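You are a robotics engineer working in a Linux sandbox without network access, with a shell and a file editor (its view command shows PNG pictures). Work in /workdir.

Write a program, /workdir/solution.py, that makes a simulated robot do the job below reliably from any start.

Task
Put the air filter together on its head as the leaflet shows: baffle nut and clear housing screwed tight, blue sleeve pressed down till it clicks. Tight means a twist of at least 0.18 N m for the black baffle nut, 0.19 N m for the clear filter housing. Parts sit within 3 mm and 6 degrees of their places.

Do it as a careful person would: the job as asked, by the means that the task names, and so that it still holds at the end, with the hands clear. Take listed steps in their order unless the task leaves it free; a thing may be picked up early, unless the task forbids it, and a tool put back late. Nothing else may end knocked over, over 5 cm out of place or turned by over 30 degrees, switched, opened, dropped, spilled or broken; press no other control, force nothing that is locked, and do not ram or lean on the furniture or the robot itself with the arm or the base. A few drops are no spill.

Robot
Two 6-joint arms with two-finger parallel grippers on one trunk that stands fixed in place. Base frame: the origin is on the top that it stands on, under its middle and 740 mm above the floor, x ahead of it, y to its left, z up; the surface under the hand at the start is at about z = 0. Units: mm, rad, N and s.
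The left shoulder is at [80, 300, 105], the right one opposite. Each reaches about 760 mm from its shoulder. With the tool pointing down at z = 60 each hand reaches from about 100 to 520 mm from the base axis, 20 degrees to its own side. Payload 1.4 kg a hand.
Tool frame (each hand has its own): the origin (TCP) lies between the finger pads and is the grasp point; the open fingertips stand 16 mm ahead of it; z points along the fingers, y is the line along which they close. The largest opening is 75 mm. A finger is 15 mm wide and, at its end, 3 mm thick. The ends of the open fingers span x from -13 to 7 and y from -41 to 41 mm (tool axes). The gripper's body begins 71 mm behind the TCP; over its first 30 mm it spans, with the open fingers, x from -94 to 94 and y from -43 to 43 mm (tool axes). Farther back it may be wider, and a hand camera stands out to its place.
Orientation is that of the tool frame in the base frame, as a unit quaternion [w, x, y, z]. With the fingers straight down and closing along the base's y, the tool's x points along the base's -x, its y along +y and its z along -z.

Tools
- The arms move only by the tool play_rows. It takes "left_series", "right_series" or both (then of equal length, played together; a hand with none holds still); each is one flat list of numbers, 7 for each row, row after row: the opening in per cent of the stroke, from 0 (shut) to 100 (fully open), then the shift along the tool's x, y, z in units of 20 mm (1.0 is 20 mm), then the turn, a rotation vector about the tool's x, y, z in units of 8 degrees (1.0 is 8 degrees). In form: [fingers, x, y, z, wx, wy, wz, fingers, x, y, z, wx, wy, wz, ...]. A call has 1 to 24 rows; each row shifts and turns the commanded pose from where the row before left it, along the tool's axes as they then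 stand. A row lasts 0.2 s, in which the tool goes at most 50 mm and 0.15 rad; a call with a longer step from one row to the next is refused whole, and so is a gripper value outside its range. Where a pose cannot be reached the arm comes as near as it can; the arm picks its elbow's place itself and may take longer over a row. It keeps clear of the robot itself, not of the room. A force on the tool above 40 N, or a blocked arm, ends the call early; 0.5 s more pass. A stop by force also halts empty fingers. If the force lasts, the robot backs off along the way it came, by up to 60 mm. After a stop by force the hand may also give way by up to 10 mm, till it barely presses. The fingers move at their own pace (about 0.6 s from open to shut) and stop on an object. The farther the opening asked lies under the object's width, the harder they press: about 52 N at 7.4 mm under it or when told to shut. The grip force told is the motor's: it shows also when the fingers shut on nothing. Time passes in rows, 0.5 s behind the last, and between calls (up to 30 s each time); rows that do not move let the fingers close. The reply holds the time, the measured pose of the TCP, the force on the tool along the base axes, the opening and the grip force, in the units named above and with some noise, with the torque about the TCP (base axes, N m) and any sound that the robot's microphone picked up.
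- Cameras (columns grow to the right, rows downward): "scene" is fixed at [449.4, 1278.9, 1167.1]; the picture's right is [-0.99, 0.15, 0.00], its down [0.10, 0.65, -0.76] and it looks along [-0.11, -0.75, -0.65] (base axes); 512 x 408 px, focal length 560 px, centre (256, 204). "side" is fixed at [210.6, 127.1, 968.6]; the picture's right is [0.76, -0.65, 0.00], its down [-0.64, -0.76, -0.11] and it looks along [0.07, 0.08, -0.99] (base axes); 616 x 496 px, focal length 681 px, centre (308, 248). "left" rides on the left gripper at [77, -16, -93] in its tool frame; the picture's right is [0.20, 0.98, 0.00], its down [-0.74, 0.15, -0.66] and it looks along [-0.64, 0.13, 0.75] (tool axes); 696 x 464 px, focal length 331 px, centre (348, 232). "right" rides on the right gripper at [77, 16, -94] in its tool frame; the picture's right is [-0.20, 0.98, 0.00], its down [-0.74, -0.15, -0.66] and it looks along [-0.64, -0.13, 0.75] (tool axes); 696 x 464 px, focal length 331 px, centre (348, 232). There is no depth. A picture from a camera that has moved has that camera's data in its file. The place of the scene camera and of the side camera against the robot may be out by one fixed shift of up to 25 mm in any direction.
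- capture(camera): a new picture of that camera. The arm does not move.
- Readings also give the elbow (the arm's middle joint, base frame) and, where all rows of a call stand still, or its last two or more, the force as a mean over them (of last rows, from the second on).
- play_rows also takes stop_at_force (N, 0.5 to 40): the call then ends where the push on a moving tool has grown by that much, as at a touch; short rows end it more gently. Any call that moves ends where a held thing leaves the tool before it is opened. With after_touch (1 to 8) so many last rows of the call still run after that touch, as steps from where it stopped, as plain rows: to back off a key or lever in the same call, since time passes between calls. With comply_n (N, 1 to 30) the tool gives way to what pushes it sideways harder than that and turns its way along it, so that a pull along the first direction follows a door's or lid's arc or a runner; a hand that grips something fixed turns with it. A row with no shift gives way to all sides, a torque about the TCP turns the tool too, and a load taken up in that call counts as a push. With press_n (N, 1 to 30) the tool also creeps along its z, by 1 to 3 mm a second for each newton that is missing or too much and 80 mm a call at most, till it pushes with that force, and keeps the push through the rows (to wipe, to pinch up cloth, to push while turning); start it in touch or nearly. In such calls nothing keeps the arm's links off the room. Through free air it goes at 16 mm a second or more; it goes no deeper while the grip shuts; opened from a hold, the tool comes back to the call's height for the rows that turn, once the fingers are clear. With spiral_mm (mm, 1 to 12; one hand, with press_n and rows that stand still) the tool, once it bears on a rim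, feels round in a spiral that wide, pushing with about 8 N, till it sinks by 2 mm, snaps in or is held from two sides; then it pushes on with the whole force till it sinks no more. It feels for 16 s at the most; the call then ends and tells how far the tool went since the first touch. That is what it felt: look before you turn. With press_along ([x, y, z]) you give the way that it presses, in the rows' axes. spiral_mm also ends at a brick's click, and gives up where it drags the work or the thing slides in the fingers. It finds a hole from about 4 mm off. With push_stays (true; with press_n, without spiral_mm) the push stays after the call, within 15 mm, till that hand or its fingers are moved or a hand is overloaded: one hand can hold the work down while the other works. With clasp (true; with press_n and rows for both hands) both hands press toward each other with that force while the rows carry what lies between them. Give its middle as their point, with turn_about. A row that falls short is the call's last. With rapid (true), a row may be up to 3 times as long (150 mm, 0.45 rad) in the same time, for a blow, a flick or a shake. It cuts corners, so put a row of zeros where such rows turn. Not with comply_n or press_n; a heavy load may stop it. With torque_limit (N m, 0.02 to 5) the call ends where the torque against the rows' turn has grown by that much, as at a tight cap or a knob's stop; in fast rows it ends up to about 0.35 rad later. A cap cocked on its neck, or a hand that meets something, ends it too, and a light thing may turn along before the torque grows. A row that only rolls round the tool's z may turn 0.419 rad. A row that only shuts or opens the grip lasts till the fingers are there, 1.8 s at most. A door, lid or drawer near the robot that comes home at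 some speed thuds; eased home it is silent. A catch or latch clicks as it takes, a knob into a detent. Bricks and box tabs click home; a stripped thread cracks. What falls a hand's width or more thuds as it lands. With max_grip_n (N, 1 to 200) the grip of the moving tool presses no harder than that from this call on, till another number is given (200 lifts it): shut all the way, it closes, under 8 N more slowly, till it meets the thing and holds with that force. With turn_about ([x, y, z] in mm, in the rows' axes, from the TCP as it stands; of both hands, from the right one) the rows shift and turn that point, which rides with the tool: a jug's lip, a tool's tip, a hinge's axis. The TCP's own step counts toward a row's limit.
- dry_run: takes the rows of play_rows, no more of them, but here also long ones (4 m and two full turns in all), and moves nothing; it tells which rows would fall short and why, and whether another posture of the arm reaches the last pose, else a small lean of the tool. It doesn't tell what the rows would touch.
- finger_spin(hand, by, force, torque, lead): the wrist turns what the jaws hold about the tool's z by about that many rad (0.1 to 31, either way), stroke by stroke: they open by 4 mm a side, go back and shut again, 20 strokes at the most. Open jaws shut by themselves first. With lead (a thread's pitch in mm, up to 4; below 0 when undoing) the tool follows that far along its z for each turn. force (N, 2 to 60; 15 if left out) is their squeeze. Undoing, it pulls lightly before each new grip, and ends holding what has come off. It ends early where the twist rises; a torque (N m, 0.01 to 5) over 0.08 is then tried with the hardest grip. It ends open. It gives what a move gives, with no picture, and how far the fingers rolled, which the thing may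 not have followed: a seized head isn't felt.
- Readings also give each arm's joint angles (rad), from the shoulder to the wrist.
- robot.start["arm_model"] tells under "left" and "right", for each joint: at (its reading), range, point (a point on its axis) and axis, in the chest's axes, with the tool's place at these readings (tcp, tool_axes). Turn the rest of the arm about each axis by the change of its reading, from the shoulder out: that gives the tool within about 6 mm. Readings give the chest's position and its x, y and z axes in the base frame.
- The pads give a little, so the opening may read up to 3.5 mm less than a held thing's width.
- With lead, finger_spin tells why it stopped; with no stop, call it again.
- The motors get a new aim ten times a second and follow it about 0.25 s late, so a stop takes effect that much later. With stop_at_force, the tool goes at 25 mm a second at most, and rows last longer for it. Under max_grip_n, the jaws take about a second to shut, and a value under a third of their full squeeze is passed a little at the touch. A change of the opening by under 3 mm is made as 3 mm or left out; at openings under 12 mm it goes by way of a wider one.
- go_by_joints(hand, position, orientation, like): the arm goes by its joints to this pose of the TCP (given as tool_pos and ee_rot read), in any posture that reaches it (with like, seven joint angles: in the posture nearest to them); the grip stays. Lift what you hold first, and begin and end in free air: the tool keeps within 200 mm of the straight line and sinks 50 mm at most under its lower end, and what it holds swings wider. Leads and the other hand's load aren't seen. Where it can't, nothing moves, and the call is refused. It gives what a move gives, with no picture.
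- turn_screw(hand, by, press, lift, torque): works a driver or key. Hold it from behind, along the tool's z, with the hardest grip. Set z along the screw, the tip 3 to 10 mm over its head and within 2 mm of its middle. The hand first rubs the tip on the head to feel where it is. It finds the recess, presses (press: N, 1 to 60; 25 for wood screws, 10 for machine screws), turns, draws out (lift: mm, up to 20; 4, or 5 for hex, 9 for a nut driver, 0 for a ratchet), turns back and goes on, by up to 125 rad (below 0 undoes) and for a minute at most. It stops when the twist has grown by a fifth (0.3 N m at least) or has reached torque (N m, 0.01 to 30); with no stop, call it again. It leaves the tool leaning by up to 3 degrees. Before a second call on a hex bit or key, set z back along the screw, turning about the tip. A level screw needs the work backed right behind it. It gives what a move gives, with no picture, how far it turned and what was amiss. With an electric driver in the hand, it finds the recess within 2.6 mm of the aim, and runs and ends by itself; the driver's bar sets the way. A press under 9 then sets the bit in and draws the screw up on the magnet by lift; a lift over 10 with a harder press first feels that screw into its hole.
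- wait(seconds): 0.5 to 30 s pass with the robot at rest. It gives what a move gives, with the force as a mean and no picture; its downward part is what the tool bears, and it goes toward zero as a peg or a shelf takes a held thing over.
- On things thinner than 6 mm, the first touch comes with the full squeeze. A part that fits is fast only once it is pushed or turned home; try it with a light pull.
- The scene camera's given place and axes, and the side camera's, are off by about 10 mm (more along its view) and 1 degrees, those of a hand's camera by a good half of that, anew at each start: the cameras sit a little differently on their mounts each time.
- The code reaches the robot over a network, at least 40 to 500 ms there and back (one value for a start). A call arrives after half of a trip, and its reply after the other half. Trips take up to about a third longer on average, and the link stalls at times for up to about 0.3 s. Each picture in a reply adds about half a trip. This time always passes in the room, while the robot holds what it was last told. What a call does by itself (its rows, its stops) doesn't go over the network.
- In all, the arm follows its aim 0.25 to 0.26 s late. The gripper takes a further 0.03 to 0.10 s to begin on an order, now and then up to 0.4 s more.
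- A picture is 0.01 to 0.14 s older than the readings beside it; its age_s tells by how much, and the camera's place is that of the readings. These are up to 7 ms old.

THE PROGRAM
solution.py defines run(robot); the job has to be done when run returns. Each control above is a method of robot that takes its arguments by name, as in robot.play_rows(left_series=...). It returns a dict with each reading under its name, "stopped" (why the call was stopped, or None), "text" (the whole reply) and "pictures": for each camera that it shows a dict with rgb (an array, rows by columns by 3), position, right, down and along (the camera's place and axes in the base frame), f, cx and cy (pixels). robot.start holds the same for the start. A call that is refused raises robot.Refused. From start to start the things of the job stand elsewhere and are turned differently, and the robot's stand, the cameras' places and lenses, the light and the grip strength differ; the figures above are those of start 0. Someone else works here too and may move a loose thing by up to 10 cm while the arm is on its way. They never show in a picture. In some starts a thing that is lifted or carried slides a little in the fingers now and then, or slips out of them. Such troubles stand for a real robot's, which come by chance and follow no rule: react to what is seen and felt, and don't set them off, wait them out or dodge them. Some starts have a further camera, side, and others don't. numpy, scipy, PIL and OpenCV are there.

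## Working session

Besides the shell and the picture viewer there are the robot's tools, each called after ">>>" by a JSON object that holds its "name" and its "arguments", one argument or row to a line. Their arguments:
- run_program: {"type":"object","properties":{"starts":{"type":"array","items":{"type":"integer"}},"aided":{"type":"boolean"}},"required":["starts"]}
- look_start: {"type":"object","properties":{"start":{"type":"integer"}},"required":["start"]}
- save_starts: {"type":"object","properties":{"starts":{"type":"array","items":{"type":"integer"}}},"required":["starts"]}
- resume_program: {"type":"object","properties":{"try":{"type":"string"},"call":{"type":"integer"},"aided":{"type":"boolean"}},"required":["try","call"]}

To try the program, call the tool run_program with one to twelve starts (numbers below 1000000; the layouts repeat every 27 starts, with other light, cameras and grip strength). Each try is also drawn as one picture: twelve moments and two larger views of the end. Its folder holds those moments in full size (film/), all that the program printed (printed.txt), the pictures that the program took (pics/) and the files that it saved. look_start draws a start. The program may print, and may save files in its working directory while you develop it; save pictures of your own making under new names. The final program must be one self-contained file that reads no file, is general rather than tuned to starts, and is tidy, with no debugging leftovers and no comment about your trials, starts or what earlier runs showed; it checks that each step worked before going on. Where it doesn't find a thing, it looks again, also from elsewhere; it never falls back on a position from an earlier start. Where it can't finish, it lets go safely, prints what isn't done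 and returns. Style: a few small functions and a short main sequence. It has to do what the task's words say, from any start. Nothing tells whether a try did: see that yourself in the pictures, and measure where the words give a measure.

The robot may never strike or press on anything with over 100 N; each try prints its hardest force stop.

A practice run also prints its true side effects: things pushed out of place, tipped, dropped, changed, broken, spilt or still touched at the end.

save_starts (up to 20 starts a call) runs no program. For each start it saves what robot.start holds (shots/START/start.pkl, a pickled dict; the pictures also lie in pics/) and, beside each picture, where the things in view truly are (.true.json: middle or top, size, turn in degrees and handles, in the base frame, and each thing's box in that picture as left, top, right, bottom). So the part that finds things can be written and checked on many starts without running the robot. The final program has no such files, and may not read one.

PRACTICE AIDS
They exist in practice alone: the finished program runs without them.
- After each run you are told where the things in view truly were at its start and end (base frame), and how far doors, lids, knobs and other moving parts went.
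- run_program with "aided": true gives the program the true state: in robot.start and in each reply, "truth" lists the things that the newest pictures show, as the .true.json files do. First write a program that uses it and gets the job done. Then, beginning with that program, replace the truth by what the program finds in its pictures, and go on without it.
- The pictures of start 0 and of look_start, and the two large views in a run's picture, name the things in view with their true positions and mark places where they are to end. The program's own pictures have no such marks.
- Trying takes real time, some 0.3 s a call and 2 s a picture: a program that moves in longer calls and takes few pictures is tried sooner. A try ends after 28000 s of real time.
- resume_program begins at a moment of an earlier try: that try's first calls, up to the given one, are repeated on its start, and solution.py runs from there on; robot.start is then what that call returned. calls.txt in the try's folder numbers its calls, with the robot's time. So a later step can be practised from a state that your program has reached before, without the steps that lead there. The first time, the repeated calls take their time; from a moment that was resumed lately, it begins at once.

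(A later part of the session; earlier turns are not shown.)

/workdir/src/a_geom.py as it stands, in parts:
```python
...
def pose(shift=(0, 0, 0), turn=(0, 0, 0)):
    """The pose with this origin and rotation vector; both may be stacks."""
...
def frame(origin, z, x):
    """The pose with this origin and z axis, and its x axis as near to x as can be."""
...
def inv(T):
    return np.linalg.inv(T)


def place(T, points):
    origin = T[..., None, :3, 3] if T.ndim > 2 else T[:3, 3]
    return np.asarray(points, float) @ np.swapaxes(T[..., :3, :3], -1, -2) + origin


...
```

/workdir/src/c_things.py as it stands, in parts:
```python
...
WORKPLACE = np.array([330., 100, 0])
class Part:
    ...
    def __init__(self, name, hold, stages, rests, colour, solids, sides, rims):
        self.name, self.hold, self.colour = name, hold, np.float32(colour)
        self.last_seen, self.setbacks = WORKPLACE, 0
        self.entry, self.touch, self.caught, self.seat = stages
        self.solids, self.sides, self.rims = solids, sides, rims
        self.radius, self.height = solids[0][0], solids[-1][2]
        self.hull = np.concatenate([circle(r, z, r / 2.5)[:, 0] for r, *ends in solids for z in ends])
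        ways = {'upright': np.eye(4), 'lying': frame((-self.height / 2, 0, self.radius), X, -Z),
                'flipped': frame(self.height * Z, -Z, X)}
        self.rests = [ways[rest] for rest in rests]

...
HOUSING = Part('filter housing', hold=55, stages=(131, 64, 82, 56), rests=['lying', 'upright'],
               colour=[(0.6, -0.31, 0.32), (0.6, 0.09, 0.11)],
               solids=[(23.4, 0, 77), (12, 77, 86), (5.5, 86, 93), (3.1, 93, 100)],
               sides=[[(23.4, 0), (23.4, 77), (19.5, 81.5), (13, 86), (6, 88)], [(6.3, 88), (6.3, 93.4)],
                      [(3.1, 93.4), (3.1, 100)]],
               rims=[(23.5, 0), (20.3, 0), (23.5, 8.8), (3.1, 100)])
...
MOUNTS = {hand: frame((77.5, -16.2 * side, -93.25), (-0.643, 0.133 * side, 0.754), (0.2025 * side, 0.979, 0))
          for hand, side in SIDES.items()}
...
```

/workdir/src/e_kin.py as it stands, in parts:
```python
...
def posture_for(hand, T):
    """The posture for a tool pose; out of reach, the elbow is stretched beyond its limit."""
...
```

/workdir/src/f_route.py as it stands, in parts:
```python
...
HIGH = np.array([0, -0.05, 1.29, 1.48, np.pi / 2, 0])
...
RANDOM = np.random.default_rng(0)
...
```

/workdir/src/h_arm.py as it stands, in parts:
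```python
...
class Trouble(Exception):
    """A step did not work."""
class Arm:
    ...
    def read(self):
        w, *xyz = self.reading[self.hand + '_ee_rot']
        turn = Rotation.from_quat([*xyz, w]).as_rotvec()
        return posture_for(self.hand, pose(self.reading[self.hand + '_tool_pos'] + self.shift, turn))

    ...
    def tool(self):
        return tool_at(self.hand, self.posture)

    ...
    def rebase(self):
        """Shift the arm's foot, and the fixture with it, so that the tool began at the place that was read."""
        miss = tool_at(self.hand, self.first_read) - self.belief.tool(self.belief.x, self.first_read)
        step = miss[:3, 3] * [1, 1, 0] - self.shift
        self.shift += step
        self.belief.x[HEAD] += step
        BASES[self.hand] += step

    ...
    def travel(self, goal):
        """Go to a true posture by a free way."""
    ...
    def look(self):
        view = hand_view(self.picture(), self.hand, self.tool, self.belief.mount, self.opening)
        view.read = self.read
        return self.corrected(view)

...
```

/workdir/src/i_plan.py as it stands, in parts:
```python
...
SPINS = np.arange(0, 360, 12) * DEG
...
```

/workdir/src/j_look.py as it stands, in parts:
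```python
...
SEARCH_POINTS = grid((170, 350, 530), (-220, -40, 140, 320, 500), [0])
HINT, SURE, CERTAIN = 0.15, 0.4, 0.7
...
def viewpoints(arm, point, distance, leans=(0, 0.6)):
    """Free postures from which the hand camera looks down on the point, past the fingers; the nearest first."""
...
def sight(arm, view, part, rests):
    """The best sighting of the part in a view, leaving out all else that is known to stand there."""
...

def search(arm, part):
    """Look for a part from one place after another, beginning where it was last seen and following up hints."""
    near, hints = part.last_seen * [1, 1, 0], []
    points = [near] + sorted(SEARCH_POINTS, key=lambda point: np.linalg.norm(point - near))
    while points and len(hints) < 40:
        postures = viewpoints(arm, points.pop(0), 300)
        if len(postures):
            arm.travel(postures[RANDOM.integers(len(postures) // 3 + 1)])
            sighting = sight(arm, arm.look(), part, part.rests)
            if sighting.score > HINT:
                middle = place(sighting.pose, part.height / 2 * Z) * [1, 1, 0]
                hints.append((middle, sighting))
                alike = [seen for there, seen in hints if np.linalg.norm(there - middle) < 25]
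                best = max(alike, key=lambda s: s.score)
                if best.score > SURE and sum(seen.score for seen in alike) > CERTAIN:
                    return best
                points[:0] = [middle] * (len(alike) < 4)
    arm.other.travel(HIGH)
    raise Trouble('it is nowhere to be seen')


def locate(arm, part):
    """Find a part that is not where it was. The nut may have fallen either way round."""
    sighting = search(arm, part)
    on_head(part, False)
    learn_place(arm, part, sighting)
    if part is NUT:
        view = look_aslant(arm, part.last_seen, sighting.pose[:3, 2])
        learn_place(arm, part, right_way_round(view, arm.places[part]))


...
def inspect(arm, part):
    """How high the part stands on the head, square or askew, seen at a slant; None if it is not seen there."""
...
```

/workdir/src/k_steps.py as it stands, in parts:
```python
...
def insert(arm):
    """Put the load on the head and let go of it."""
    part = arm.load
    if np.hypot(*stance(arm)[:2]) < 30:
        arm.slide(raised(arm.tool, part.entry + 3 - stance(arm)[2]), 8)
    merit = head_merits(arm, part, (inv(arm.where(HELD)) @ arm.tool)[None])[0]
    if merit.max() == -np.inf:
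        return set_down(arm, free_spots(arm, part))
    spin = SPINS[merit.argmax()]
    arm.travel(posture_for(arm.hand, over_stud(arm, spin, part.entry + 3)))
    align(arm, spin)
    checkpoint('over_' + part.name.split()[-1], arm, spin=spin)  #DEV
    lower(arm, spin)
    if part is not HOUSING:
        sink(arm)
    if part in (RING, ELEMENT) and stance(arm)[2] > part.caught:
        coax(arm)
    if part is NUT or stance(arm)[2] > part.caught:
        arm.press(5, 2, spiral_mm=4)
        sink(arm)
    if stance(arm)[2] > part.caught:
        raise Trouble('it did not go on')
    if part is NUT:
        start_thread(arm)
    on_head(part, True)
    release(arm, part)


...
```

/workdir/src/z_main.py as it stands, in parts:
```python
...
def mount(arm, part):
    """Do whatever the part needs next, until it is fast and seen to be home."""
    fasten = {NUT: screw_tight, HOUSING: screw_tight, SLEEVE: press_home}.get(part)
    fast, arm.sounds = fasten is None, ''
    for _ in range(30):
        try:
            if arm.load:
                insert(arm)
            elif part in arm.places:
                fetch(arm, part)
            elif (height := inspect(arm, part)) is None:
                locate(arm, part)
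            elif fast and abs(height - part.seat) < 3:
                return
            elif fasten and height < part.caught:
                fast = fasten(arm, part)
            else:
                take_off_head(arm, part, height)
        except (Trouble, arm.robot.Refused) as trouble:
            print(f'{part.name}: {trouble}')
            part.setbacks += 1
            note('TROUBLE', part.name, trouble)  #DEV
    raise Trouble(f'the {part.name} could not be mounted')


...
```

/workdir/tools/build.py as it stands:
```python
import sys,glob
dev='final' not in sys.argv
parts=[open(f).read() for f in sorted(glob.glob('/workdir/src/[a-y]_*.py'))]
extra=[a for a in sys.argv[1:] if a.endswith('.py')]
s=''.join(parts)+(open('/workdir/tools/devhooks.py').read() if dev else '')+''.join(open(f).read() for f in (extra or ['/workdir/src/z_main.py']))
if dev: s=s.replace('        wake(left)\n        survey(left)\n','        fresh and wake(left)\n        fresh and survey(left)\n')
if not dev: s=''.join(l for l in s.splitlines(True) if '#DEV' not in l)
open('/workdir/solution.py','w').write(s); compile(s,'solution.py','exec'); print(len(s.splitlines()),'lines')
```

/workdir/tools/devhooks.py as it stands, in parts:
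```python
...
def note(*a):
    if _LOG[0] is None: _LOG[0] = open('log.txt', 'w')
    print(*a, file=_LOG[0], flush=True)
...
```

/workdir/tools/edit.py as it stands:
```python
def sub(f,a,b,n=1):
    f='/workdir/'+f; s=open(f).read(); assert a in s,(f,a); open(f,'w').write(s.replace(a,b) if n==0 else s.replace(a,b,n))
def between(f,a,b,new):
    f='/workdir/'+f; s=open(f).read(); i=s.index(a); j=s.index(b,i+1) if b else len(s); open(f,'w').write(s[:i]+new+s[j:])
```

View /workdir/view/s.png

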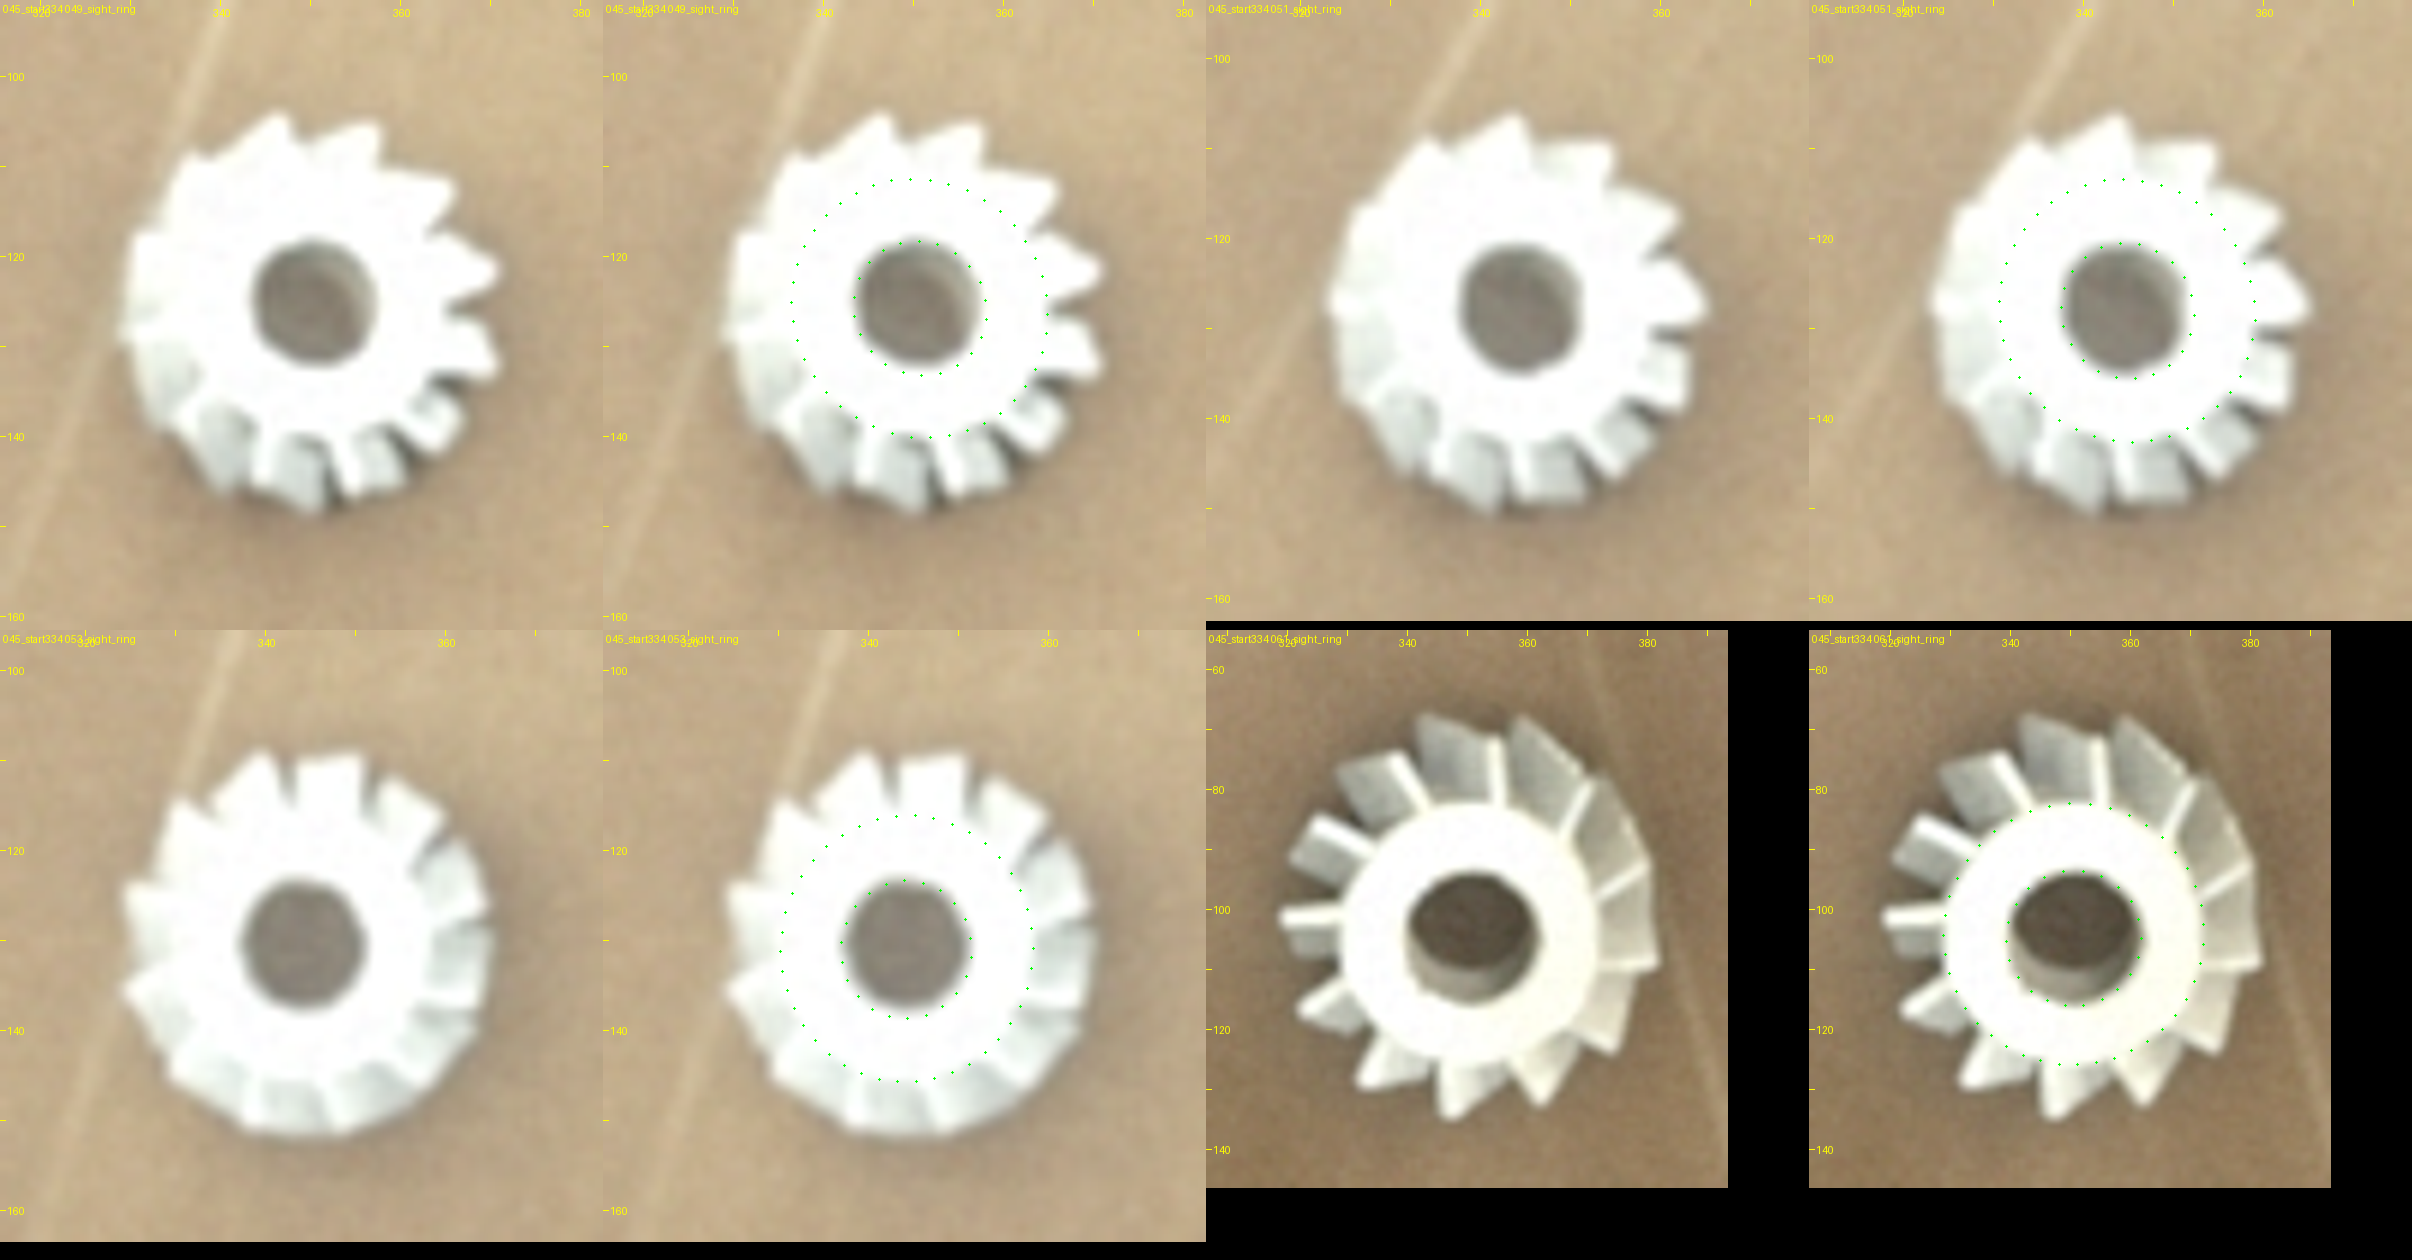

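```bash
cd /workdir && cat > /tmp/a6.py <<'EOF'
import glob,re,collections,numpy as np
S=collections.defaultdict(list)
for d in sorted(glob.glob('runs/04[345]_*')):
    n=d.split('start')[1]; L=open(d+'/log.txt').read().split('\n'); cur=None
    for i,l in enumerate(L):
        m=re.match(r'INSPECT \w+ (\w+) ([\d.]+)',l)
        if m: S['inspect '+m[1]].append((float(m[2]),n))
        m=re.match(r'  measure \w+ (\w+) share ([\d.]+)',l)
        if m: S['measure '+m[1]].append((float(m[2]),n))
        m=re.match(r'PLAN \w+ \w+ (\w+)',l)
        if m: cur=m[1]
        m=re.match(r'  confirm ([\d.]+)',l)
        if m: S['confirm '+cur].append((float(m[1]),n))
for k in sorted(S):
    v=sorted(S[k]); a=np.array([x for x,_ in v]); print(k,len(a),'hist',np.histogram(a,np.arange(0,1.01,.1))[0],' '.join(f'{x:.2f}/{n}' for x,n in v if .33<x<.6)[:230])
EOF
python3 /tmp/a6.py
```

```text
confirm element 41 hist [ 1  1  0  0  0  0  0  1 26 12] 
confirm housing 53 hist [ 1  0  0  0  0  6 15 24  7  0] 0.54/335 0.55/307 0.56/308 0.58/335 0.59/338
confirm nut 41 hist [ 1  1  0  0  0  0  1 18 20  0] 
confirm ring 44 hist [ 2  1  0  0  1  0  0  3 23 14] 0.43/308
confirm sleeve 36 hist [ 0  0  0  0  0  0  0  3 10 23] 
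inspect element 42 hist [ 0  2  4  0  0  0  1  7 27  1] 
inspect housing 80 hist [ 0  2  5  1  1 20 43  8  0  0] 0.48/334 0.52/334 0.54/318 0.54/329 0.55/317 0.55/335 0.56/304 0.56/332 0.56/337 0.56/338 0.57/333 0.58/337 0.59/307 0.59/322 0.59/323 0.59/330
inspect nut 80 hist [ 0  1  5  2  0  0 12 32 27  1] 0.36/310
inspect ring 50 hist [ 0  0  4 10  0  4  8 19  5  0] 0.35/312 0.35/312 0.35/334 0.36/327 0.37/327 0.39/308 0.59/336
inspect sleeve 74 hist [ 0  0  1  1  0  0  0 16 47  9] 0.34/312
measure element 324 hist [  0   2   1   0   1   4  38 126 131  21] 0.49/306 0.57/318 0.57/318
measure head 988 hist [ 61  14  11  14  16  19 102 370 346  35] 0.35/319 0.35/320 0.36/331 0.37/334 0.38/320 0.38/332 0.39/315 0.39/324 0.39/337 0.40/319 0.40/322 0.40/334 0.40/337 0.41/321 0.42/315 0.43/334 0.44/310 0.44/335 0.45/315 0.46/312 0.46/335 0.48/313 0.48/314 0.49/307 0.49/310 0.50/
measure housing 430 hist [  0   0   1   2  15  69 163 147  33   0] 0.34/318 0.39/322 0.41/318 0.42/305 0.42/318 0.46/305 0.46/315 0.46/318 0.46/322 0.47/322 0.47/332 0.48/307 0.48/318 0.48/322 0.48/332 0.49/316 0.49/335 0.50/316 0.50/335 0.51/305 0.51/314 0.52/305 0.52/305 0.52/320 0.53/305 0.53/
measure nut 358 hist [  1   1   0   0   0   1  79 219  57   0] 
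measure ring 368 hist [  2   1   0   0   0  11 100 125  87  42] 0.54/318 0.56/318 0.57/303 0.57/328 0.57/337 0.58/303 0.59/328 0.59/328
measure sleeve 304 hist [  0   0   0   1   0   1   7 100 107  88] 0.39/322 0.59/313
```

```bash
cd /workdir && cat > /tmp/e1.py <<'EOF'
exec(open('/workdir/tools/edit.py').read())
sub('src/c_things.py', "self.last_seen, self.setbacks = WORKPLACE, 0", "self.last_seen, self.setbacks, self.was_at_head = WORKPLACE, 0, False")
sub('src/k_steps.py', """    spin = SPINS[merit.argmax()]
    arm.travel(posture_for(arm.hand, over_stud""", """    spin, part.was_at_head = SPINS[merit.argmax()], True
    arm.travel(posture_for(arm.hand, over_stud""")
sub('src/z_main.py', "elif (height := inspect(arm, part)) is None:", "elif not part.was_at_head or (height := inspect(arm, part)) is None:")
between('src/j_look.py', 'def search(', 'def locate(', '''def search(arm, part):
    """Look for a part from one place after another, beginning where it was last seen; follow up hints from closer."""
    near, hints = part.last_seen * [1, 1, 0], []
    looks = [(point, 300) for point in [near] + sorted(SEARCH_POINTS, key=lambda point: np.linalg.norm(point - near))]
    while looks and len(hints) < 40:
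        postures = viewpoints(arm, *looks.pop(0))
        if len(postures):
            arm.travel(postures[RANDOM.integers(len(postures) // 3 + 1)])
            sighting = sight(arm, arm.look(), part, part.rests)
            if sighting.score > HINT:
                middle = place(sighting.pose, part.height / 2 * Z) * [1, 1, 0]
                hints.append((middle, sighting))
                alike = [seen for there, seen in hints if np.linalg.norm(there - middle) < 25]
                best = max(alike, key=lambda s: s.score)
                if best.score > SURE and sum(seen.score for seen in alike) > CERTAIN:
                    return best
                looks[:0] = [(middle, (300, 190 + part.height)[len(alike) % 2])] * (len(alike) < 4)
    arm.other.travel(HIGH)
    raise Trouble('it is nowhere to be seen')


''')
EOF
python3 /tmp/e1.py; sed -n '/^def search/,/^def locate/p' src/j_look.py | grep -n "looks\[" 
```

```text
17:                looks[:0] = [(middle, (300, 190 + part.height)[len(alike) % 2])] * (len(alike) < 4)
```

```bash
cd /workdir && cat > /tmp/e1.py <<'EOF'
exec(open('/workdir/tools/edit.py').read())
sub('src/j_look.py', "looks[:0] = [(middle, (300, 190 + part.height)[len(alike) % 2])] * (len(alike) < 4)", "looks[:0] = [(middle, 190 + part.height), (middle, 300)] * (len(alike) < 3)")
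EOF
python3 /tmp/e1.py; python3 tools/build.py; rm -rf runs/0[0-2]*/fits runs/03[0-6]*/fits; df -h /workdir | tail -1
```

```text
1667 lines
/dev/vda        252G   11G   71G  14% /
```

>>> {"name": "run_program", "arguments": {
  "starts": [334,333,339,340,341,342,343,344,345,346,347,350]
}}

```text
start 334: the program ran to its end; ended at 735 s after 441 calls; force stops 0; side effects: none; picture: runs/046_start334/film.png
truly, at the start (base frame, mm): white swirl ring middle [365.0, 379.0, 5.0], turned 59.0 degrees; bronze filter element middle [272.0, 2.0, 16.0], turned -164.0 degrees; black baffle nut middle [355.0, 66.0, 6.0], turned -16.0 degrees; clear filter housing middle [393.0, 160.0, 23.0], turned 146.0 degrees; blue guard sleeve middle [539.0, 288.0, 31.0], turned 85.0 degrees; filter leaflet middle [470.0, -84.0, 133.0], turned -136.0 degrees; green pane middle [701.0, 607.0, 21.0], turned -135.0 degrees
truly, at the end (base frame, mm): white swirl ring middle [288.0, 158.0, 71.0], turned 6.0 degrees; bronze filter element middle [288.0, 158.0, 92.0], turned 13.0 degrees; black baffle nut middle [288.0, 158.0, 114.0], turned -125.0 degrees; clear filter housing middle [288.0, 158.0, 106.0], turned 6.0 degrees; blue guard sleeve middle [288.0, 158.0, 87.0], turned 44.0 degrees; filter leaflet middle [470.0, -84.0, 133.0], turned -136.0 degrees
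filter element: it slipped out of the fingers
filter element: the arm was stopped on its way
filter element: it slipped out of the fingers
filter housing: it is no longer in its place
filter housing: it is no longer in its place
filter housing: it slipped out of the fingers

start 333: the program ran to its end; ended at 649 s after 344 calls; force stops 0; side effects: none; picture: runs/046_start333/film.png
truly, at the start (base frame, mm): white swirl ring middle [297.0, 253.0, 5.0], turned -27.0 degrees; bronze filter element middle [293.0, 33.0, 16.0], turned -116.0 degrees; black baffle nut middle [439.0, 99.0, 6.0], turned -151.0 degrees; clear filter housing middle [194.0, 147.0, 23.0], turned 22.0 degrees; blue guard sleeve middle [391.0, 308.0, 31.0], turned 138.0 degrees; filter leaflet middle [547.0, -36.0, 133.0], turned -130.0 degrees
truly, at the end (base frame, mm): white swirl ring middle [358.0, 158.0, 71.0], turned -42.0 degrees; bronze filter element middle [358.0, 157.0, 92.0], turned -99.0 degrees; black baffle nut middle [359.0, 158.0, 114.0], turned 45.0 degrees; clear filter housing middle [359.0, 158.0, 106.0], turned 51.0 degrees; blue guard sleeve middle [359.0, 158.0, 87.0], turned 106.0 degrees; filter leaflet middle [547.0, -36.0, 133.0], turned -130.0 degrees

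start 339: the program ran to its end; ended at 670 s after 335 calls; force stops 0; side effects: none; picture: runs/046_start339/film.png
truly, at the start (base frame, mm): white swirl ring middle [254.0, 362.0, 5.0], turned -96.0 degrees; bronze filter element middle [448.0, 362.0, 16.0], turned -130.0 degrees; black baffle nut middle [402.0, 283.0, 6.0], turned 66.0 degrees; clear filter housing middle [154.0, 76.0, 23.0], turned 128.0 degrees; blue guard sleeve middle [368.0, 429.0, 31.0], turned 152.0 degrees; filter leaflet middle [535.0, 28.0, 133.0], turned -127.0 degrees
truly, at the end (base frame, mm): white swirl ring middle [323.0, 193.0, 71.0], turned -160.0 degrees; bronze filter element middle [323.0, 193.0, 92.0], turned -158.0 degrees; black baffle nut middle [323.0, 193.0, 114.0], turned -120.0 degrees; clear filter housing middle [323.0, 193.0, 106.0], turned 73.0 degrees; blue guard sleeve middle [323.0, 193.0, 87.0], turned 101.0 degrees; filter leaflet middle [535.0, 28.0, 133.0], turned -127.0 degrees
filter element: it has been moved
filter element: it is no longer in its place

start 340: the program ran to its end; ended at 589 s after 328 calls; force stops 0; side effects: none; picture: runs/046_start340/film.png
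truly, at the start (base frame, mm): white swirl ring middle [400.0, 37.0, 5.0], turned 123.0 degrees; bronze filter element middle [126.0, 179.0, 16.0], turned 159.0 degrees; black baffle nut middle [503.0, 159.0, 6.0], turned 116.0 degrees; clear filter housing middle [343.0, 245.0, 23.0], turned -44.0 degrees; blue guard sleeve middle [404.0, 350.0, 31.0], turned -83.0 degrees; filter leaflet middle [546.0, -83.0, 133.0], turned -142.0 degrees
truly, at the end (base frame, mm): white swirl ring middle [359.0, 158.0, 71.0], turned -163.0 degrees; bronze filter element middle [358.0, 157.0, 92.0], turned 154.0 degrees; black baffle nut middle [359.0, 158.0, 114.0], turned -35.0 degrees; clear filter housing middle [359.0, 158.0, 106.0], turned 117.0 degrees; blue guard sleeve middle [359.0, 158.0, 87.0], turned -122.0 degrees; filter leaflet middle [546.0, -83.0, 133.0], turned -142.0 degrees
swirl ring: it has been moved
swirl ring: it is no longer in its place

start 341: the program ran to its end; ended at 598 s after 323 calls; force stops 0; side effects: none; picture: runs/046_start341/film.png
truly, at the start (base frame, mm): white swirl ring middle [430.0, 167.0, 5.0], turned -28.0 degrees; bronze filter element middle [285.0, 284.0, 16.0], turned 40.0 degrees; black baffle nut middle [417.0, 347.0, 6.0], turned 75.0 degrees; clear filter housing middle [101.0, 122.0, 23.0], turned 156.0 degrees; blue guard sleeve middle [404.0, 77.0, 31.0], turned -18.0 degrees; filter leaflet middle [532.0, -29.0, 133.0], turned -140.0 degrees; green pane middle [701.0, 536.0, 21.0], turned -135.0 degrees
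truly, at the end (base frame, mm): white swirl ring middle [287.0, 87.0, 71.0], turned -79.0 degrees; bronze filter element middle [288.0, 87.0, 92.0], turned -1.0 degrees; black baffle nut middle [288.0, 87.0, 114.0], turned -138.0 degrees; clear filter housing middle [288.0, 87.0, 106.0], turned 105.0 degrees; blue guard sleeve middle [288.0, 87.0, 87.0], turned -40.0 degrees; filter leaflet middle [532.0, -29.0, 133.0], turned -140.0 degrees
guard sleeve: it is no longer in its place

start 342: the program ran to its end; ended at 549 s after 311 calls; force stops 0; side effects: none; picture: runs/046_start342/film.png
truly, at the start (base frame, mm): white swirl ring middle [351.0, 339.0, 5.0], turned 52.0 degrees; bronze filter element middle [156.0, 35.0, 16.0], turned -53.0 degrees; black baffle nut middle [529.0, 274.0, 6.0], turned 13.0 degrees; clear filter housing middle [234.0, 74.0, 23.0], turned -120.0 degrees; blue guard sleeve middle [197.0, 198.0, 31.0], turned -40.0 degrees; filter leaflet middle [548.0, -44.0, 133.0], turned -137.0 degrees
truly, at the end (base frame, mm): white swirl ring middle [359.0, 158.0, 71.0], turned 11.0 degrees; bronze filter element middle [358.0, 158.0, 92.0], turned -9.0 degrees; black baffle nut middle [359.0, 158.0, 114.0], turned -174.0 degrees; clear filter housing middle [359.0, 158.0, 106.0], turned 8.0 degrees; blue guard sleeve middle [359.0, 158.0, 87.0], turned -56.0 degrees; filter leaflet middle [548.0, -44.0, 133.0], turned -137.0 degrees

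start 343: the program ran to its end; ended at 648 s after 341 calls; force stops 0; side effects: none; picture: runs/046_start343/film.png
truly, at the start (base frame, mm): white swirl ring middle [586.0, 350.0, 5.0], turned 128.0 degrees; bronze filter element middle [444.0, 259.0, 16.0], turned 9.0 degrees; black baffle nut middle [235.0, 167.0, 6.0], turned 160.0 degrees; clear filter housing middle [233.0, -99.0, 23.0], turned 45.0 degrees; blue guard sleeve middle [239.0, 48.0, 31.0], turned -25.0 degrees; filter leaflet middle [612.0, -28.0, 133.0], turned -131.0 degrees
truly, at the end (base frame, mm): white swirl ring middle [359.0, 157.0, 71.0], turned -131.0 degrees; bronze filter element middle [358.0, 158.0, 92.0], turned -18.0 degrees; black baffle nut middle [359.0, 158.0, 114.0], turned 6.0 degrees; clear filter housing middle [359.0, 158.0, 106.0], turned 92.0 degrees; blue guard sleeve middle [359.0, 158.0, 87.0], turned -4.0 degrees; filter leaflet middle [612.0, -28.0, 133.0], turned -131.0 degrees

start 344: the program ran to its end; ended at 610 s after 338 calls; force stops 0; side effects: none; picture: runs/046_start344/film.png
truly, at the start (base frame, mm): white swirl ring middle [438.0, 271.0, 5.0], turned -169.0 degrees; bronze filter element middle [307.0, 224.0, 16.0], turned -49.0 degrees; black baffle nut middle [365.0, 343.0, 6.0], turned -22.0 degrees; clear filter housing middle [114.0, -23.0, 23.0], turned -26.0 degrees; blue guard sleeve middle [632.0, 185.0, 31.0], turned -31.0 degrees; filter leaflet middle [490.0, -79.0, 133.0], turned -136.0 degrees
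truly, at the end (base frame, mm): white swirl ring middle [359.0, 158.0, 71.0], turned 163.0 degrees; bronze filter element middle [359.0, 158.0, 92.0], turned -27.0 degrees; black baffle nut middle [359.0, 158.0, 114.0], turned 137.0 degrees; clear filter housing middle [359.0, 158.0, 106.0], turned 127.0 degrees; blue guard sleeve middle [359.0, 158.0, 87.0], turned -45.0 degrees; filter leaflet middle [490.0, -79.0, 133.0], turned -136.0 degrees
filter housing: it stands elsewhere

start 345: the program ran to its end; ended at 662 s after 340 calls; force stops 0; side effects: none; picture: runs/046_start345/film.png
truly, at the start (base frame, mm): white swirl ring middle [125.0, 174.0, 5.0], turned 77.0 degrees; bronze filter element middle [105.0, 39.0, 16.0], turned -42.0 degrees; black baffle nut middle [247.0, 224.0, 6.0], turned -6.0 degrees; clear filter housing middle [269.0, -191.0, 23.0], turned 165.0 degrees; blue guard sleeve middle [364.0, 129.0, 31.0], turned 165.0 degrees; filter leaflet middle [549.0, 39.0, 133.0], turned -82.0 degrees; green pane middle [217.0, 675.0, 21.0], turned -90.0 degrees
truly, at the end (base frame, mm): white swirl ring middle [242.0, 65.0, 71.0], turned 57.0 degrees; bronze filter element middle [242.0, 65.0, 92.0], turned -24.0 degrees; black baffle nut middle [242.0, 65.0, 114.0], turned 164.0 degrees; clear filter housing middle [242.0, 65.0, 106.0], turned -30.0 degrees; blue guard sleeve middle [242.0, 65.0, 87.0], turned 148.0 degrees; filter leaflet middle [549.0, 39.0, 133.0], turned -82.0 degrees
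filter housing: it did not go on
filter housing: it did not go on

start 346: the program ran to its end; ended at 644 s after 331 calls; force stops 0; side effects: none; picture: runs/046_start346/film.png
truly, at the start (base frame, mm): white swirl ring middle [460.0, 350.0, 5.0], turned -176.0 degrees; bronze filter element middle [86.0, 98.0, 16.0], turned -9.0 degrees; black baffle nut middle [525.0, 193.0, 6.0], turned 30.0 degrees; clear filter housing middle [284.0, -98.0, 23.0], turned 117.0 degrees; blue guard sleeve middle [409.0, 251.0, 31.0], turned -31.0 degrees; filter leaflet middle [540.0, -95.0, 133.0], turned -137.0 degrees; green pane middle [701.0, 536.0, 21.0], turned -135.0 degrees
truly, at the end (base frame, mm): white swirl ring middle [288.0, 87.0, 71.0], turned 134.0 degrees; bronze filter element middle [288.0, 87.0, 92.0], turned 23.0 degrees; black baffle nut middle [288.0, 87.0, 114.0], turned -156.0 degrees; clear filter housing middle [288.0, 87.0, 106.0], turned 68.0 degrees; blue guard sleeve middle [288.0, 87.0, 87.0], turned -58.0 degrees; filter leaflet middle [540.0, -95.0, 133.0], turned -137.0 degrees

start 347: the program ran to its end; ended at 630 s after 320 calls; force stops 0; side effects: none; picture: runs/046_start347/film.png
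truly, at the start (base frame, mm): white swirl ring middle [314.0, 346.0, 5.0], turned -107.0 degrees; bronze filter element middle [240.0, 124.0, 16.0], turned -26.0 degrees; black baffle nut middle [337.0, 484.0, 6.0], turned -147.0 degrees; clear filter housing middle [436.0, 146.0, 23.0], turned 169.0 degrees; blue guard sleeve middle [184.0, 214.0, 31.0], turned 43.0 degrees; filter leaflet middle [517.0, -24.0, 133.0], turned -136.0 degrees
truly, at the end (base frame, mm): white swirl ring middle [324.0, 193.0, 71.0], turned -146.0 degrees; bronze filter element middle [323.0, 193.0, 92.0], turned 56.0 degrees; black baffle nut middle [323.0, 193.0, 114.0], turned -12.0 degrees; clear filter housing middle [323.0, 193.0, 106.0], turned 124.0 degrees; blue guard sleeve middle [323.0, 193.0, 87.0], turned 16.0 degrees; filter leaflet middle [517.0, -24.0, 133.0], turned -136.0 degrees

start 350: the program ran to its end; ended at 687 s after 362 calls; force stops 0; side effects: none; picture: runs/046_start350/film.png
truly, at the start (base frame, mm): white swirl ring middle [285.0, 36.0, 5.0], turned -139.0 degrees; bronze filter element middle [252.0, -23.0, 16.0], turned 132.0 degrees; black baffle nut middle [692.0, 67.0, 6.0], turned -105.0 degrees; clear filter housing middle [201.0, 83.0, 23.0], turned -5.0 degrees; blue guard sleeve middle [403.0, 167.0, 31.0], turned -64.0 degrees; filter leaflet middle [453.0, -215.0, 133.0], turned 163.0 degrees
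truly, at the end (base frame, mm): white swirl ring middle [415.0, 8.0, 71.0], turned -9.0 degrees; bronze filter element middle [415.0, 8.0, 92.0], turned 155.0 degrees; black baffle nut middle [415.0, 8.0, 114.0], turned 69.0 degrees; clear filter housing middle [415.0, 8.0, 106.0], turned 49.0 degrees; blue guard sleeve middle [415.0, 8.0, 87.0], turned -76.0 degrees; filter leaflet middle [453.0, -215.0, 133.0], turned 163.0 degrees
```

```bash
cd /workdir && for d in runs/046_*; do echo -n "$(basename $d | cut -c10-) "; grep -m1 "^leaflet" $d/log.txt | sed -E 's/ +/ /g; s/offsets.*//' | tr '\n' ';'; done; echo; grep -B9 -A3 "stopped on its way" runs/046_start334/log.txt | sed -E 's/ +/ /g' | cut -c1-260; echo; grep -B16 -m1 "did not go on" runs/046_start345/log.txt | sed -E 's/ +/ /g' | cut -c1-230
```

```text
333 leaflet [543. -46. -0.] head [359.31 155.12 45.45] ;334 leaflet [473. -84. -0.] head [287.37 160.2 43.34] ;339 leaflet [539. 28. -0.] head [323.73 192.98 44.85] ;340 leaflet [543. -92. -0.] head [360.32 156.33 45.54] ;341 leaflet [535. -34. -0.] head [290.29 85.96 45.29] ;342 leaflet [547. -49. -0.] head [358.26 158.71 44.14] ;343 leaflet [605. -38. -0.] head [358.66 157.13 45.05] ;344 leaflet [493. -80. -0.] head [359.63 156.47 45.22] ;345 leaflet [539. 43. -0.] head [238.04 69.68 88.6 ] ;346 leaflet [542. -93. -0.] head [287.88 89.41 44.56] ;347 leaflet [516. -30. -0.] head [324.43 192.77 44.74] ;350 leaflet [ 445. -216. -0.] head [415.31 7.24 180.09] ;
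#77 t=113 l play_r1 [268.5 6.4 29.7] F -0.2 0.4 1.8 M 0.07 0.06 0.03 op 44.5 0.0 
#78 t=114 l play_r1 [268.8 8.5 27.8] F 0.5 -2.0 1.4 M -0.03 0.0 0.02 op 44.5 0.0 
#79 t=115 l play_r1 [268.8 8.5 27.7] F 0.9 -2.3 0.5 M 0.08 0.02 0.04 op 44.5 0.1 
#80 t=116 l play_r1 max_grip_n=45 [269.1 7.7 27.6] F 2.1 -3.6 1.4 M 0.06 0.05 -0.03 op 24.3 40.3 
#81 t=117 l play_r1 [267.9 8.5 35. ] F 0.4 -0.2 -2.5 M -0.01 0.0 -0.02 op 24.3 40.5 
#82 t=119 l play_r4 [268.1 6.6 115.6] F 0.6 -0.7 -0.4 M 0.01 -0.02 0.0 op 0.0 26.9 stopped in row 4 (left hand): the held thing left the tool; the commanded pose is now the measured one {'heard': 'thud', 'stopped in row 4 (left hand)': 'the held thing left the
TROUBLE filter element it slipped out of the fingers
travel left [ 0.85 -0.08 1.72 1.29 1.36 0.47] 2 short 0
#83 t=120 l play_r7 [264.1 14.7 122.7] F 0.1 -1.9 0.4 M 0.02 -0.01 -0.03 op 0.0 26.1 stopped in row 1 (left hand): the held thing left the tool; the commanded pose is now the measured one {'stopped in row 1 (left hand)': 'the held thing left the tool; the comm
TROUBLE filter element the arm was stopped on its way
travel left [ 0.34 -0.03 1.92 1.26 0.86 0.35] 2 short 0
#84 t=123 l play_r10 [262.6 117.1 156.2] F 3.0 -0.1 0.7 M 0.05 -0.05 -0.05 op 0.0 26.9 
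 sight filter element 0.79 [267.16 2.81 -1.31] 1.0

 measure filter head share 0.51 [-3.01 -2.07 2.15 -0.42 0.46 -0.14] chi 3
align miss [ 2.53 -12.68 133.2 ]
#193 t=385 l play_r5 [234. 69.1 196.5] rel [ -0.1 -1.8 132.5] F -0.9 3.5 -3.6 M -0.04 -0.03 -0.01 op 46.1 43.8 
#194 t=386 l play_r1 [233.9 70.2 195.2] rel [ 1. -0.6 131.1] F -1.3 0.4 -2.4 M 0.01 -0.06 0.04 op 46.1 43.5 
#195 t=387 l play_r1 [233.3 69.6 195.9] rel [ 0.5 -0.1 131.8] F 0.6 -3.1 1.0 M 0.04 -0.05 0.04 op 46.1 43.4 
 measure filter housing share 0.71 [-0.62 -0. 0.04 0.25 0.08 0.03] chi 3
 measure filter housing share 0.71 [-0.64 0.12 -8.1 0.07 -0.33 0.01] chi 3
 measure filter head share 0.69 [-1.43 -1.87 1.21 -0.31 0.24 0.01] chi 1
align miss [ 1.35 0.6 130.61]
CHECKPOINT over_housing call 196
#197 t=388 l play_r1 [232.6 69.5 189.9] rel [ 0.6 0.5 125.8] F -0.2 -0.6 1.6 M 0.03 -0.02 0.02 op 46.1 43.6 
#198 t=389 l play_r1 [233.1 69.1 184.1] rel [ 0. -0.4 120. ] F -1.2 -3.2 2.5 M 0.05 0.11 -0.01 op 46.1 43.3 
#199 t=390 l play_r1 [234.9 69. 183.4] rel [ -0.2 -3.6 119.5] F -0.7 -2.9 5.5 M 0.07 0.11 -0.03 op 46.1 43.4 
#200 t=391 l play_r2 [235.7 69.4 182.8] rel [ 0.1 -4.1 118.8] F -2.6 0.4 7.2 M 0.02 0.03 -0.02 op 46.1 43.8 
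#201 t=408 l play_r2 press_n=5 spiral_mm=4 [238.4 73.9 181.4] rel [ 3.5 -8.7 117.7] F -1.0 2.1 7.0 M -0.05 0.01 0.01 op 46.1 43.4 {'the left tool went since the first touch': [2.8, 4.6, -0.8]}
#202 t=413 l play_r24 press_n=4 [238.4 73.6 181.4] rel [ 3.5 -8.6 117.6] F 1.0 -2.3 8.6 M 0.0 -0.01 -0.07 op 46.1 43.9 
TROUBLE filter housing it did not go on
```

```bash
cd /workdir && sed -n '/PLAN left filter housing/,/CHECKPOINT stroke_housing/p' runs/046_start345/log.txt | grep -E "PLAN|travel|measure|align|TROUBLE|SLID|spiral|INSPECT" | sed -E 's/ +/ /g; s/measure filter //' | cut -c1-150
```

```text
PLAN left filter housing -2.8 tilt -45 
travel left [ 0.98 0.46 1.52 0.6 0.99 -0.72] 4 short 0
 housing share 0.76 [-0.52 -0.01 0.68 -0.05 0.19 -0.04] chi 0
 housing share 0.69 [-1.17 0.53 -1.79 0.21 0.39 -0.1 ] chi 2
 housing share 0.78 [-0.04 -0.68 -0.51 -0.14 0.07 -0.07] chi 1
 housing share 0.62 [ 0.46 0.06 -1.4 0.04 -0.2 0. ] chi 1
 housing share 0.67 [ 3.41 0.24 -0.82 0.2 -2.39 0.01] chi 1
travel left [ 1.49 -0.05 1.91 1.29 2.36 -1.57] 4 short 0
 housing share 0.54 [ 0.17 -0.16 -0.24 0. -0.07 -0. ] chi 1
 housing share 0.64 [-15.57 -0.5 0.96 -0.13 12.71 -0.02] chi 13
 SLID [-15.07 -0.25 -0.27 -0. 0.22 -0. ]
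 head share 0.51 [-3.01 -2.07 2.15 -0.42 0.46 -0.14] chi 3
align miss [ 2.53 -12.68 133.2 ]
 housing share 0.71 [-0.62 -0. 0.04 0.25 0.08 0.03] chi 3
 housing share 0.71 [-0.64 0.12 -8.1 0.07 -0.33 0.01] chi 3
 head share 0.69 [-1.43 -1.87 1.21 -0.31 0.24 0.01] chi 1
align miss [ 1.35 0.6 130.61]
#201 t=408 l play_r2 press_n=5 spiral_mm=4 [238.4 73.9 181.4] rel [ 3.5 -8.7 117.7] F -1.0 2.1 7.0 M -0.05 0.01 0.01 op 46.1 43.4 {'the left tool went
TROUBLE filter housing it did not go on
travel left [ 1.41 -0.06 1.79 1.36 2.13 -1.66] 2 short 0
 housing share 0.69 [-0.18 -0.02 0.07 0.13 0.02 0.01] chi 1
 housing share 0.69 [-0.09 0.01 2.47 -0.12 -0.59 -0.01] chi 1
 head share 0.70 [-1.44 -1.52 1.2 -0.27 0.22 -0.06] chi 1
align miss [ 1.41 3.06 131.29]
 housing share 0.71 [-0.21 -0.11 -0.01 0.07 0.07 0.01] chi 1
 housing share 0.70 [ 0.08 -0.13 -8.04 -0.08 -0.44 -0. ] chi 3
 head share 0.72 [-1.32 0.86 -0.12 0.13 0.19 -0.03] chi 2
align miss [ 0.57 -0.18 131.44]
#212 t=437 l play_r2 press_n=5 spiral_mm=4 [228.3 66.4 181.4] rel [ -2.7 -1.3 118.2] F -0.2 -2.7 6.1 M -0.01 -0.24 0.02 op 46.1 44.2 {'the left tool w
TROUBLE filter housing it did not go on
travel left [ 1.41 -0.06 1.79 1.37 2.13 -1.66] 2 short 0
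 housing share 0.72 [ 0.17 -0.14 0.03 0.1 -0.08 -0. ] chi 1
 housing share 0.75 [ 0.48 -0.19 -0.21 0.03 -0.37 0. ] chi 0
 head share 0.70 [-1.33 -2.64 1.57 -0.45 0.23 0.07] chi 2
align miss [ 0.14 2.12 129.98]
 housing share 0.70 [-0.11 -0.05 -0.03 0.06 0.03 0. ] chi 0
 housing share 0.69 [-0.76 0.13 0.07 0.12 0.59 0. ] chi 0
 head share 0.75 [-0.13 -0.14 0.17 -0.02 0.03 -0.02] chi 0
align miss [ 0.53 0.02 130.79]
#224 t=461 l play_r2 press_n=5 spiral_mm=4 [239.5 71.2 128.4] rel [ 1.9 -14.1 65.5] F -0.8 0.7 0.3 M 0.03 -0.04 0.02 op 46.1 43.6 stopped in row 2 (le
travel left [ 1.48 -0.4 2.09 1.06 2.04 -1.13] 2 short 0
 head share 0.86 [-0.18 -1.25 1.5 -0.13 0.16 0.07] chi 1
INSPECT filter housing 0.66 [-0.07 -0.38 59.01 0.25 -0.11 0. ]
travel left [ 0.82 -0.22 1.81 1.3 1.57 1.95] 4 short 0
 head share 0.69 [-1.61 2.12 -0.88 0.41 0.32 -0.03] chi 4
```

```bash
cd /workdir && cat > resume.txt <<'EOF'
/workdir/runs/038_start1005/ck_done_nut.pkl
import json; p = json.load(open('/workdir/runs/037_start1005/pics/000_left.json')); left.first_read = posture_for('left', frame(p['position'], p['along'], p['right']) @ inv(MOUNTS['left'])); left.rebase(); note('shift', left.shift)
for t in left.places: left.places[t] = pose(left.shift) @ left.places[t]
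del left.places[HOUSING]; HOUSING.last_seen = left.tool[:3, 3]; left.aperture = 0; del to_do[1:] #t=363
EOF
ls runs | grep 1005; ls runs/037_start1005/pics | head -3
```

```text
037_start1005
038_start1005
039_start1005
040_start1005
041_start1005
000_left.json
000_left.png
000_right.json
```

>>> {"name": "resume_program", "arguments": {
  "try": "037_start1005",
  "call": 201
}}

```text
start 1005: the program ran to its end; ended at 639 s after 163 calls; force stops 0; side effects: none; picture: runs/047_start1005/film.png
truly, at the start (base frame, mm): white swirl ring middle [300.0, 233.0, 5.0], turned 139.0 degrees; bronze filter element middle [333.0, 281.0, 16.0], turned 113.0 degrees; black baffle nut middle [514.0, 319.0, 6.0], turned -82.0 degrees; clear filter housing middle [107.0, -87.0, 23.0], turned -31.0 degrees; blue guard sleeve middle [409.0, 342.0, 31.0], turned -46.0 degrees; filter leaflet middle [502.0, -85.0, 133.0], turned -135.0 degrees
truly, at the end (base frame, mm): white swirl ring middle [358.0, 158.0, 71.0], turned 114.0 degrees; bronze filter element middle [358.0, 157.0, 92.0], turned 86.0 degrees; black baffle nut middle [359.0, 158.0, 114.0], turned 78.0 degrees; clear filter housing middle [359.0, 158.0, 106.0], turned 26.0 degrees; blue guard sleeve middle [409.0, 342.0, 31.0], turned -46.0 degrees; filter leaflet middle [502.0, -85.0, 133.0], turned -135.0 degrees
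filter housing: it is nowhere to be seen
filter housing: it stands elsewhere
```

```bash
cd /workdir && grep -E "shift|sight|   at|PLAN|confirm|TROUBLE|stopped" runs/047_start1005/log.txt | sed -E 's/ +/ /g; s/filter //' | cut -c1-130 | tr '\n' '|' | cut -c1-3000
```

```text
shift [-1.15 -7.58 0. ]| sight housing 0.00 0.0| sight housing 0.00 [ 344.2 -215.84 25.49] 0.0| sight housing 0.00 0.0| sight housing 0.00 0.0| sight housing 0.70 [ 364.58 -307.12 29.6 ] 0.0| sight housing 0.00 [ 335.38 -360.45 24.67] 0.0| sight housing 0.00 0.0| sight housing 0.12 [549.61 -90.62 22.35] 0.0| sight housing 0.00 0.0| sight housing 0.00 0.0| sight housing 0.00 0.0| sight housing 0.00 0.0| sight housing 0.00 0.0|TROUBLE housing it is nowhere to be seen| sight housing 0.00 0.0| sight housing 0.00 0.0| sight housing 0.16 [635.57 -88.31 25.02] 0.0| sight housing 0.00 0.0| sight housing 0.64 [ 363.1 -304.18 35.3 ] 0.0| sight housing 0.72 [ 363.25 -308.75 30.31] 0.0| at housing [ 323.86 -337.97 23.4 ]|PLAN right housing -5.4 tilt 55 [[ 0. 0. 1. ]| head [364.01 153.55 42.38] shift [8.52 1.74 0. ]| head [359.24 158.75 44.92] shift [6.9 0.97 0. ]| head [358.49 159.29 44.98] shift [6.31 1.68 0. ]| confirm 0.82 [ 360.64 -304.77 18.27]| at housing [ 325.13 -338.15 23.4 ]|PLAN left housing -2.6 tilt 15 | confirm 0.72 [198.8 51.83 2.45]| at housing [198.94 54.65 50. ]|TROUBLE housing it stands elsewhere|PLAN left housing -2.6 tilt 30 | confirm 0.65 [198.47 53.55 1.73]| at housing [198.93 55.53 50. ]|#346 t=622 l play_r24 torque_limit=0.12 [359.1 156.9 119.4] F 4.9 -2.4 4.0 M 0.0 0.15 -0.23 op 45.6 24.2 stopped in row 18 (left h|#350 t=631 l play_r24 torque_limit=0.3 [359.8 157.8 119.8] F 2.7 -1.5 0.1 M 0.08 0.04 -0.03 op 45.6 51.5 stopped in row 6 (left ha|
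```

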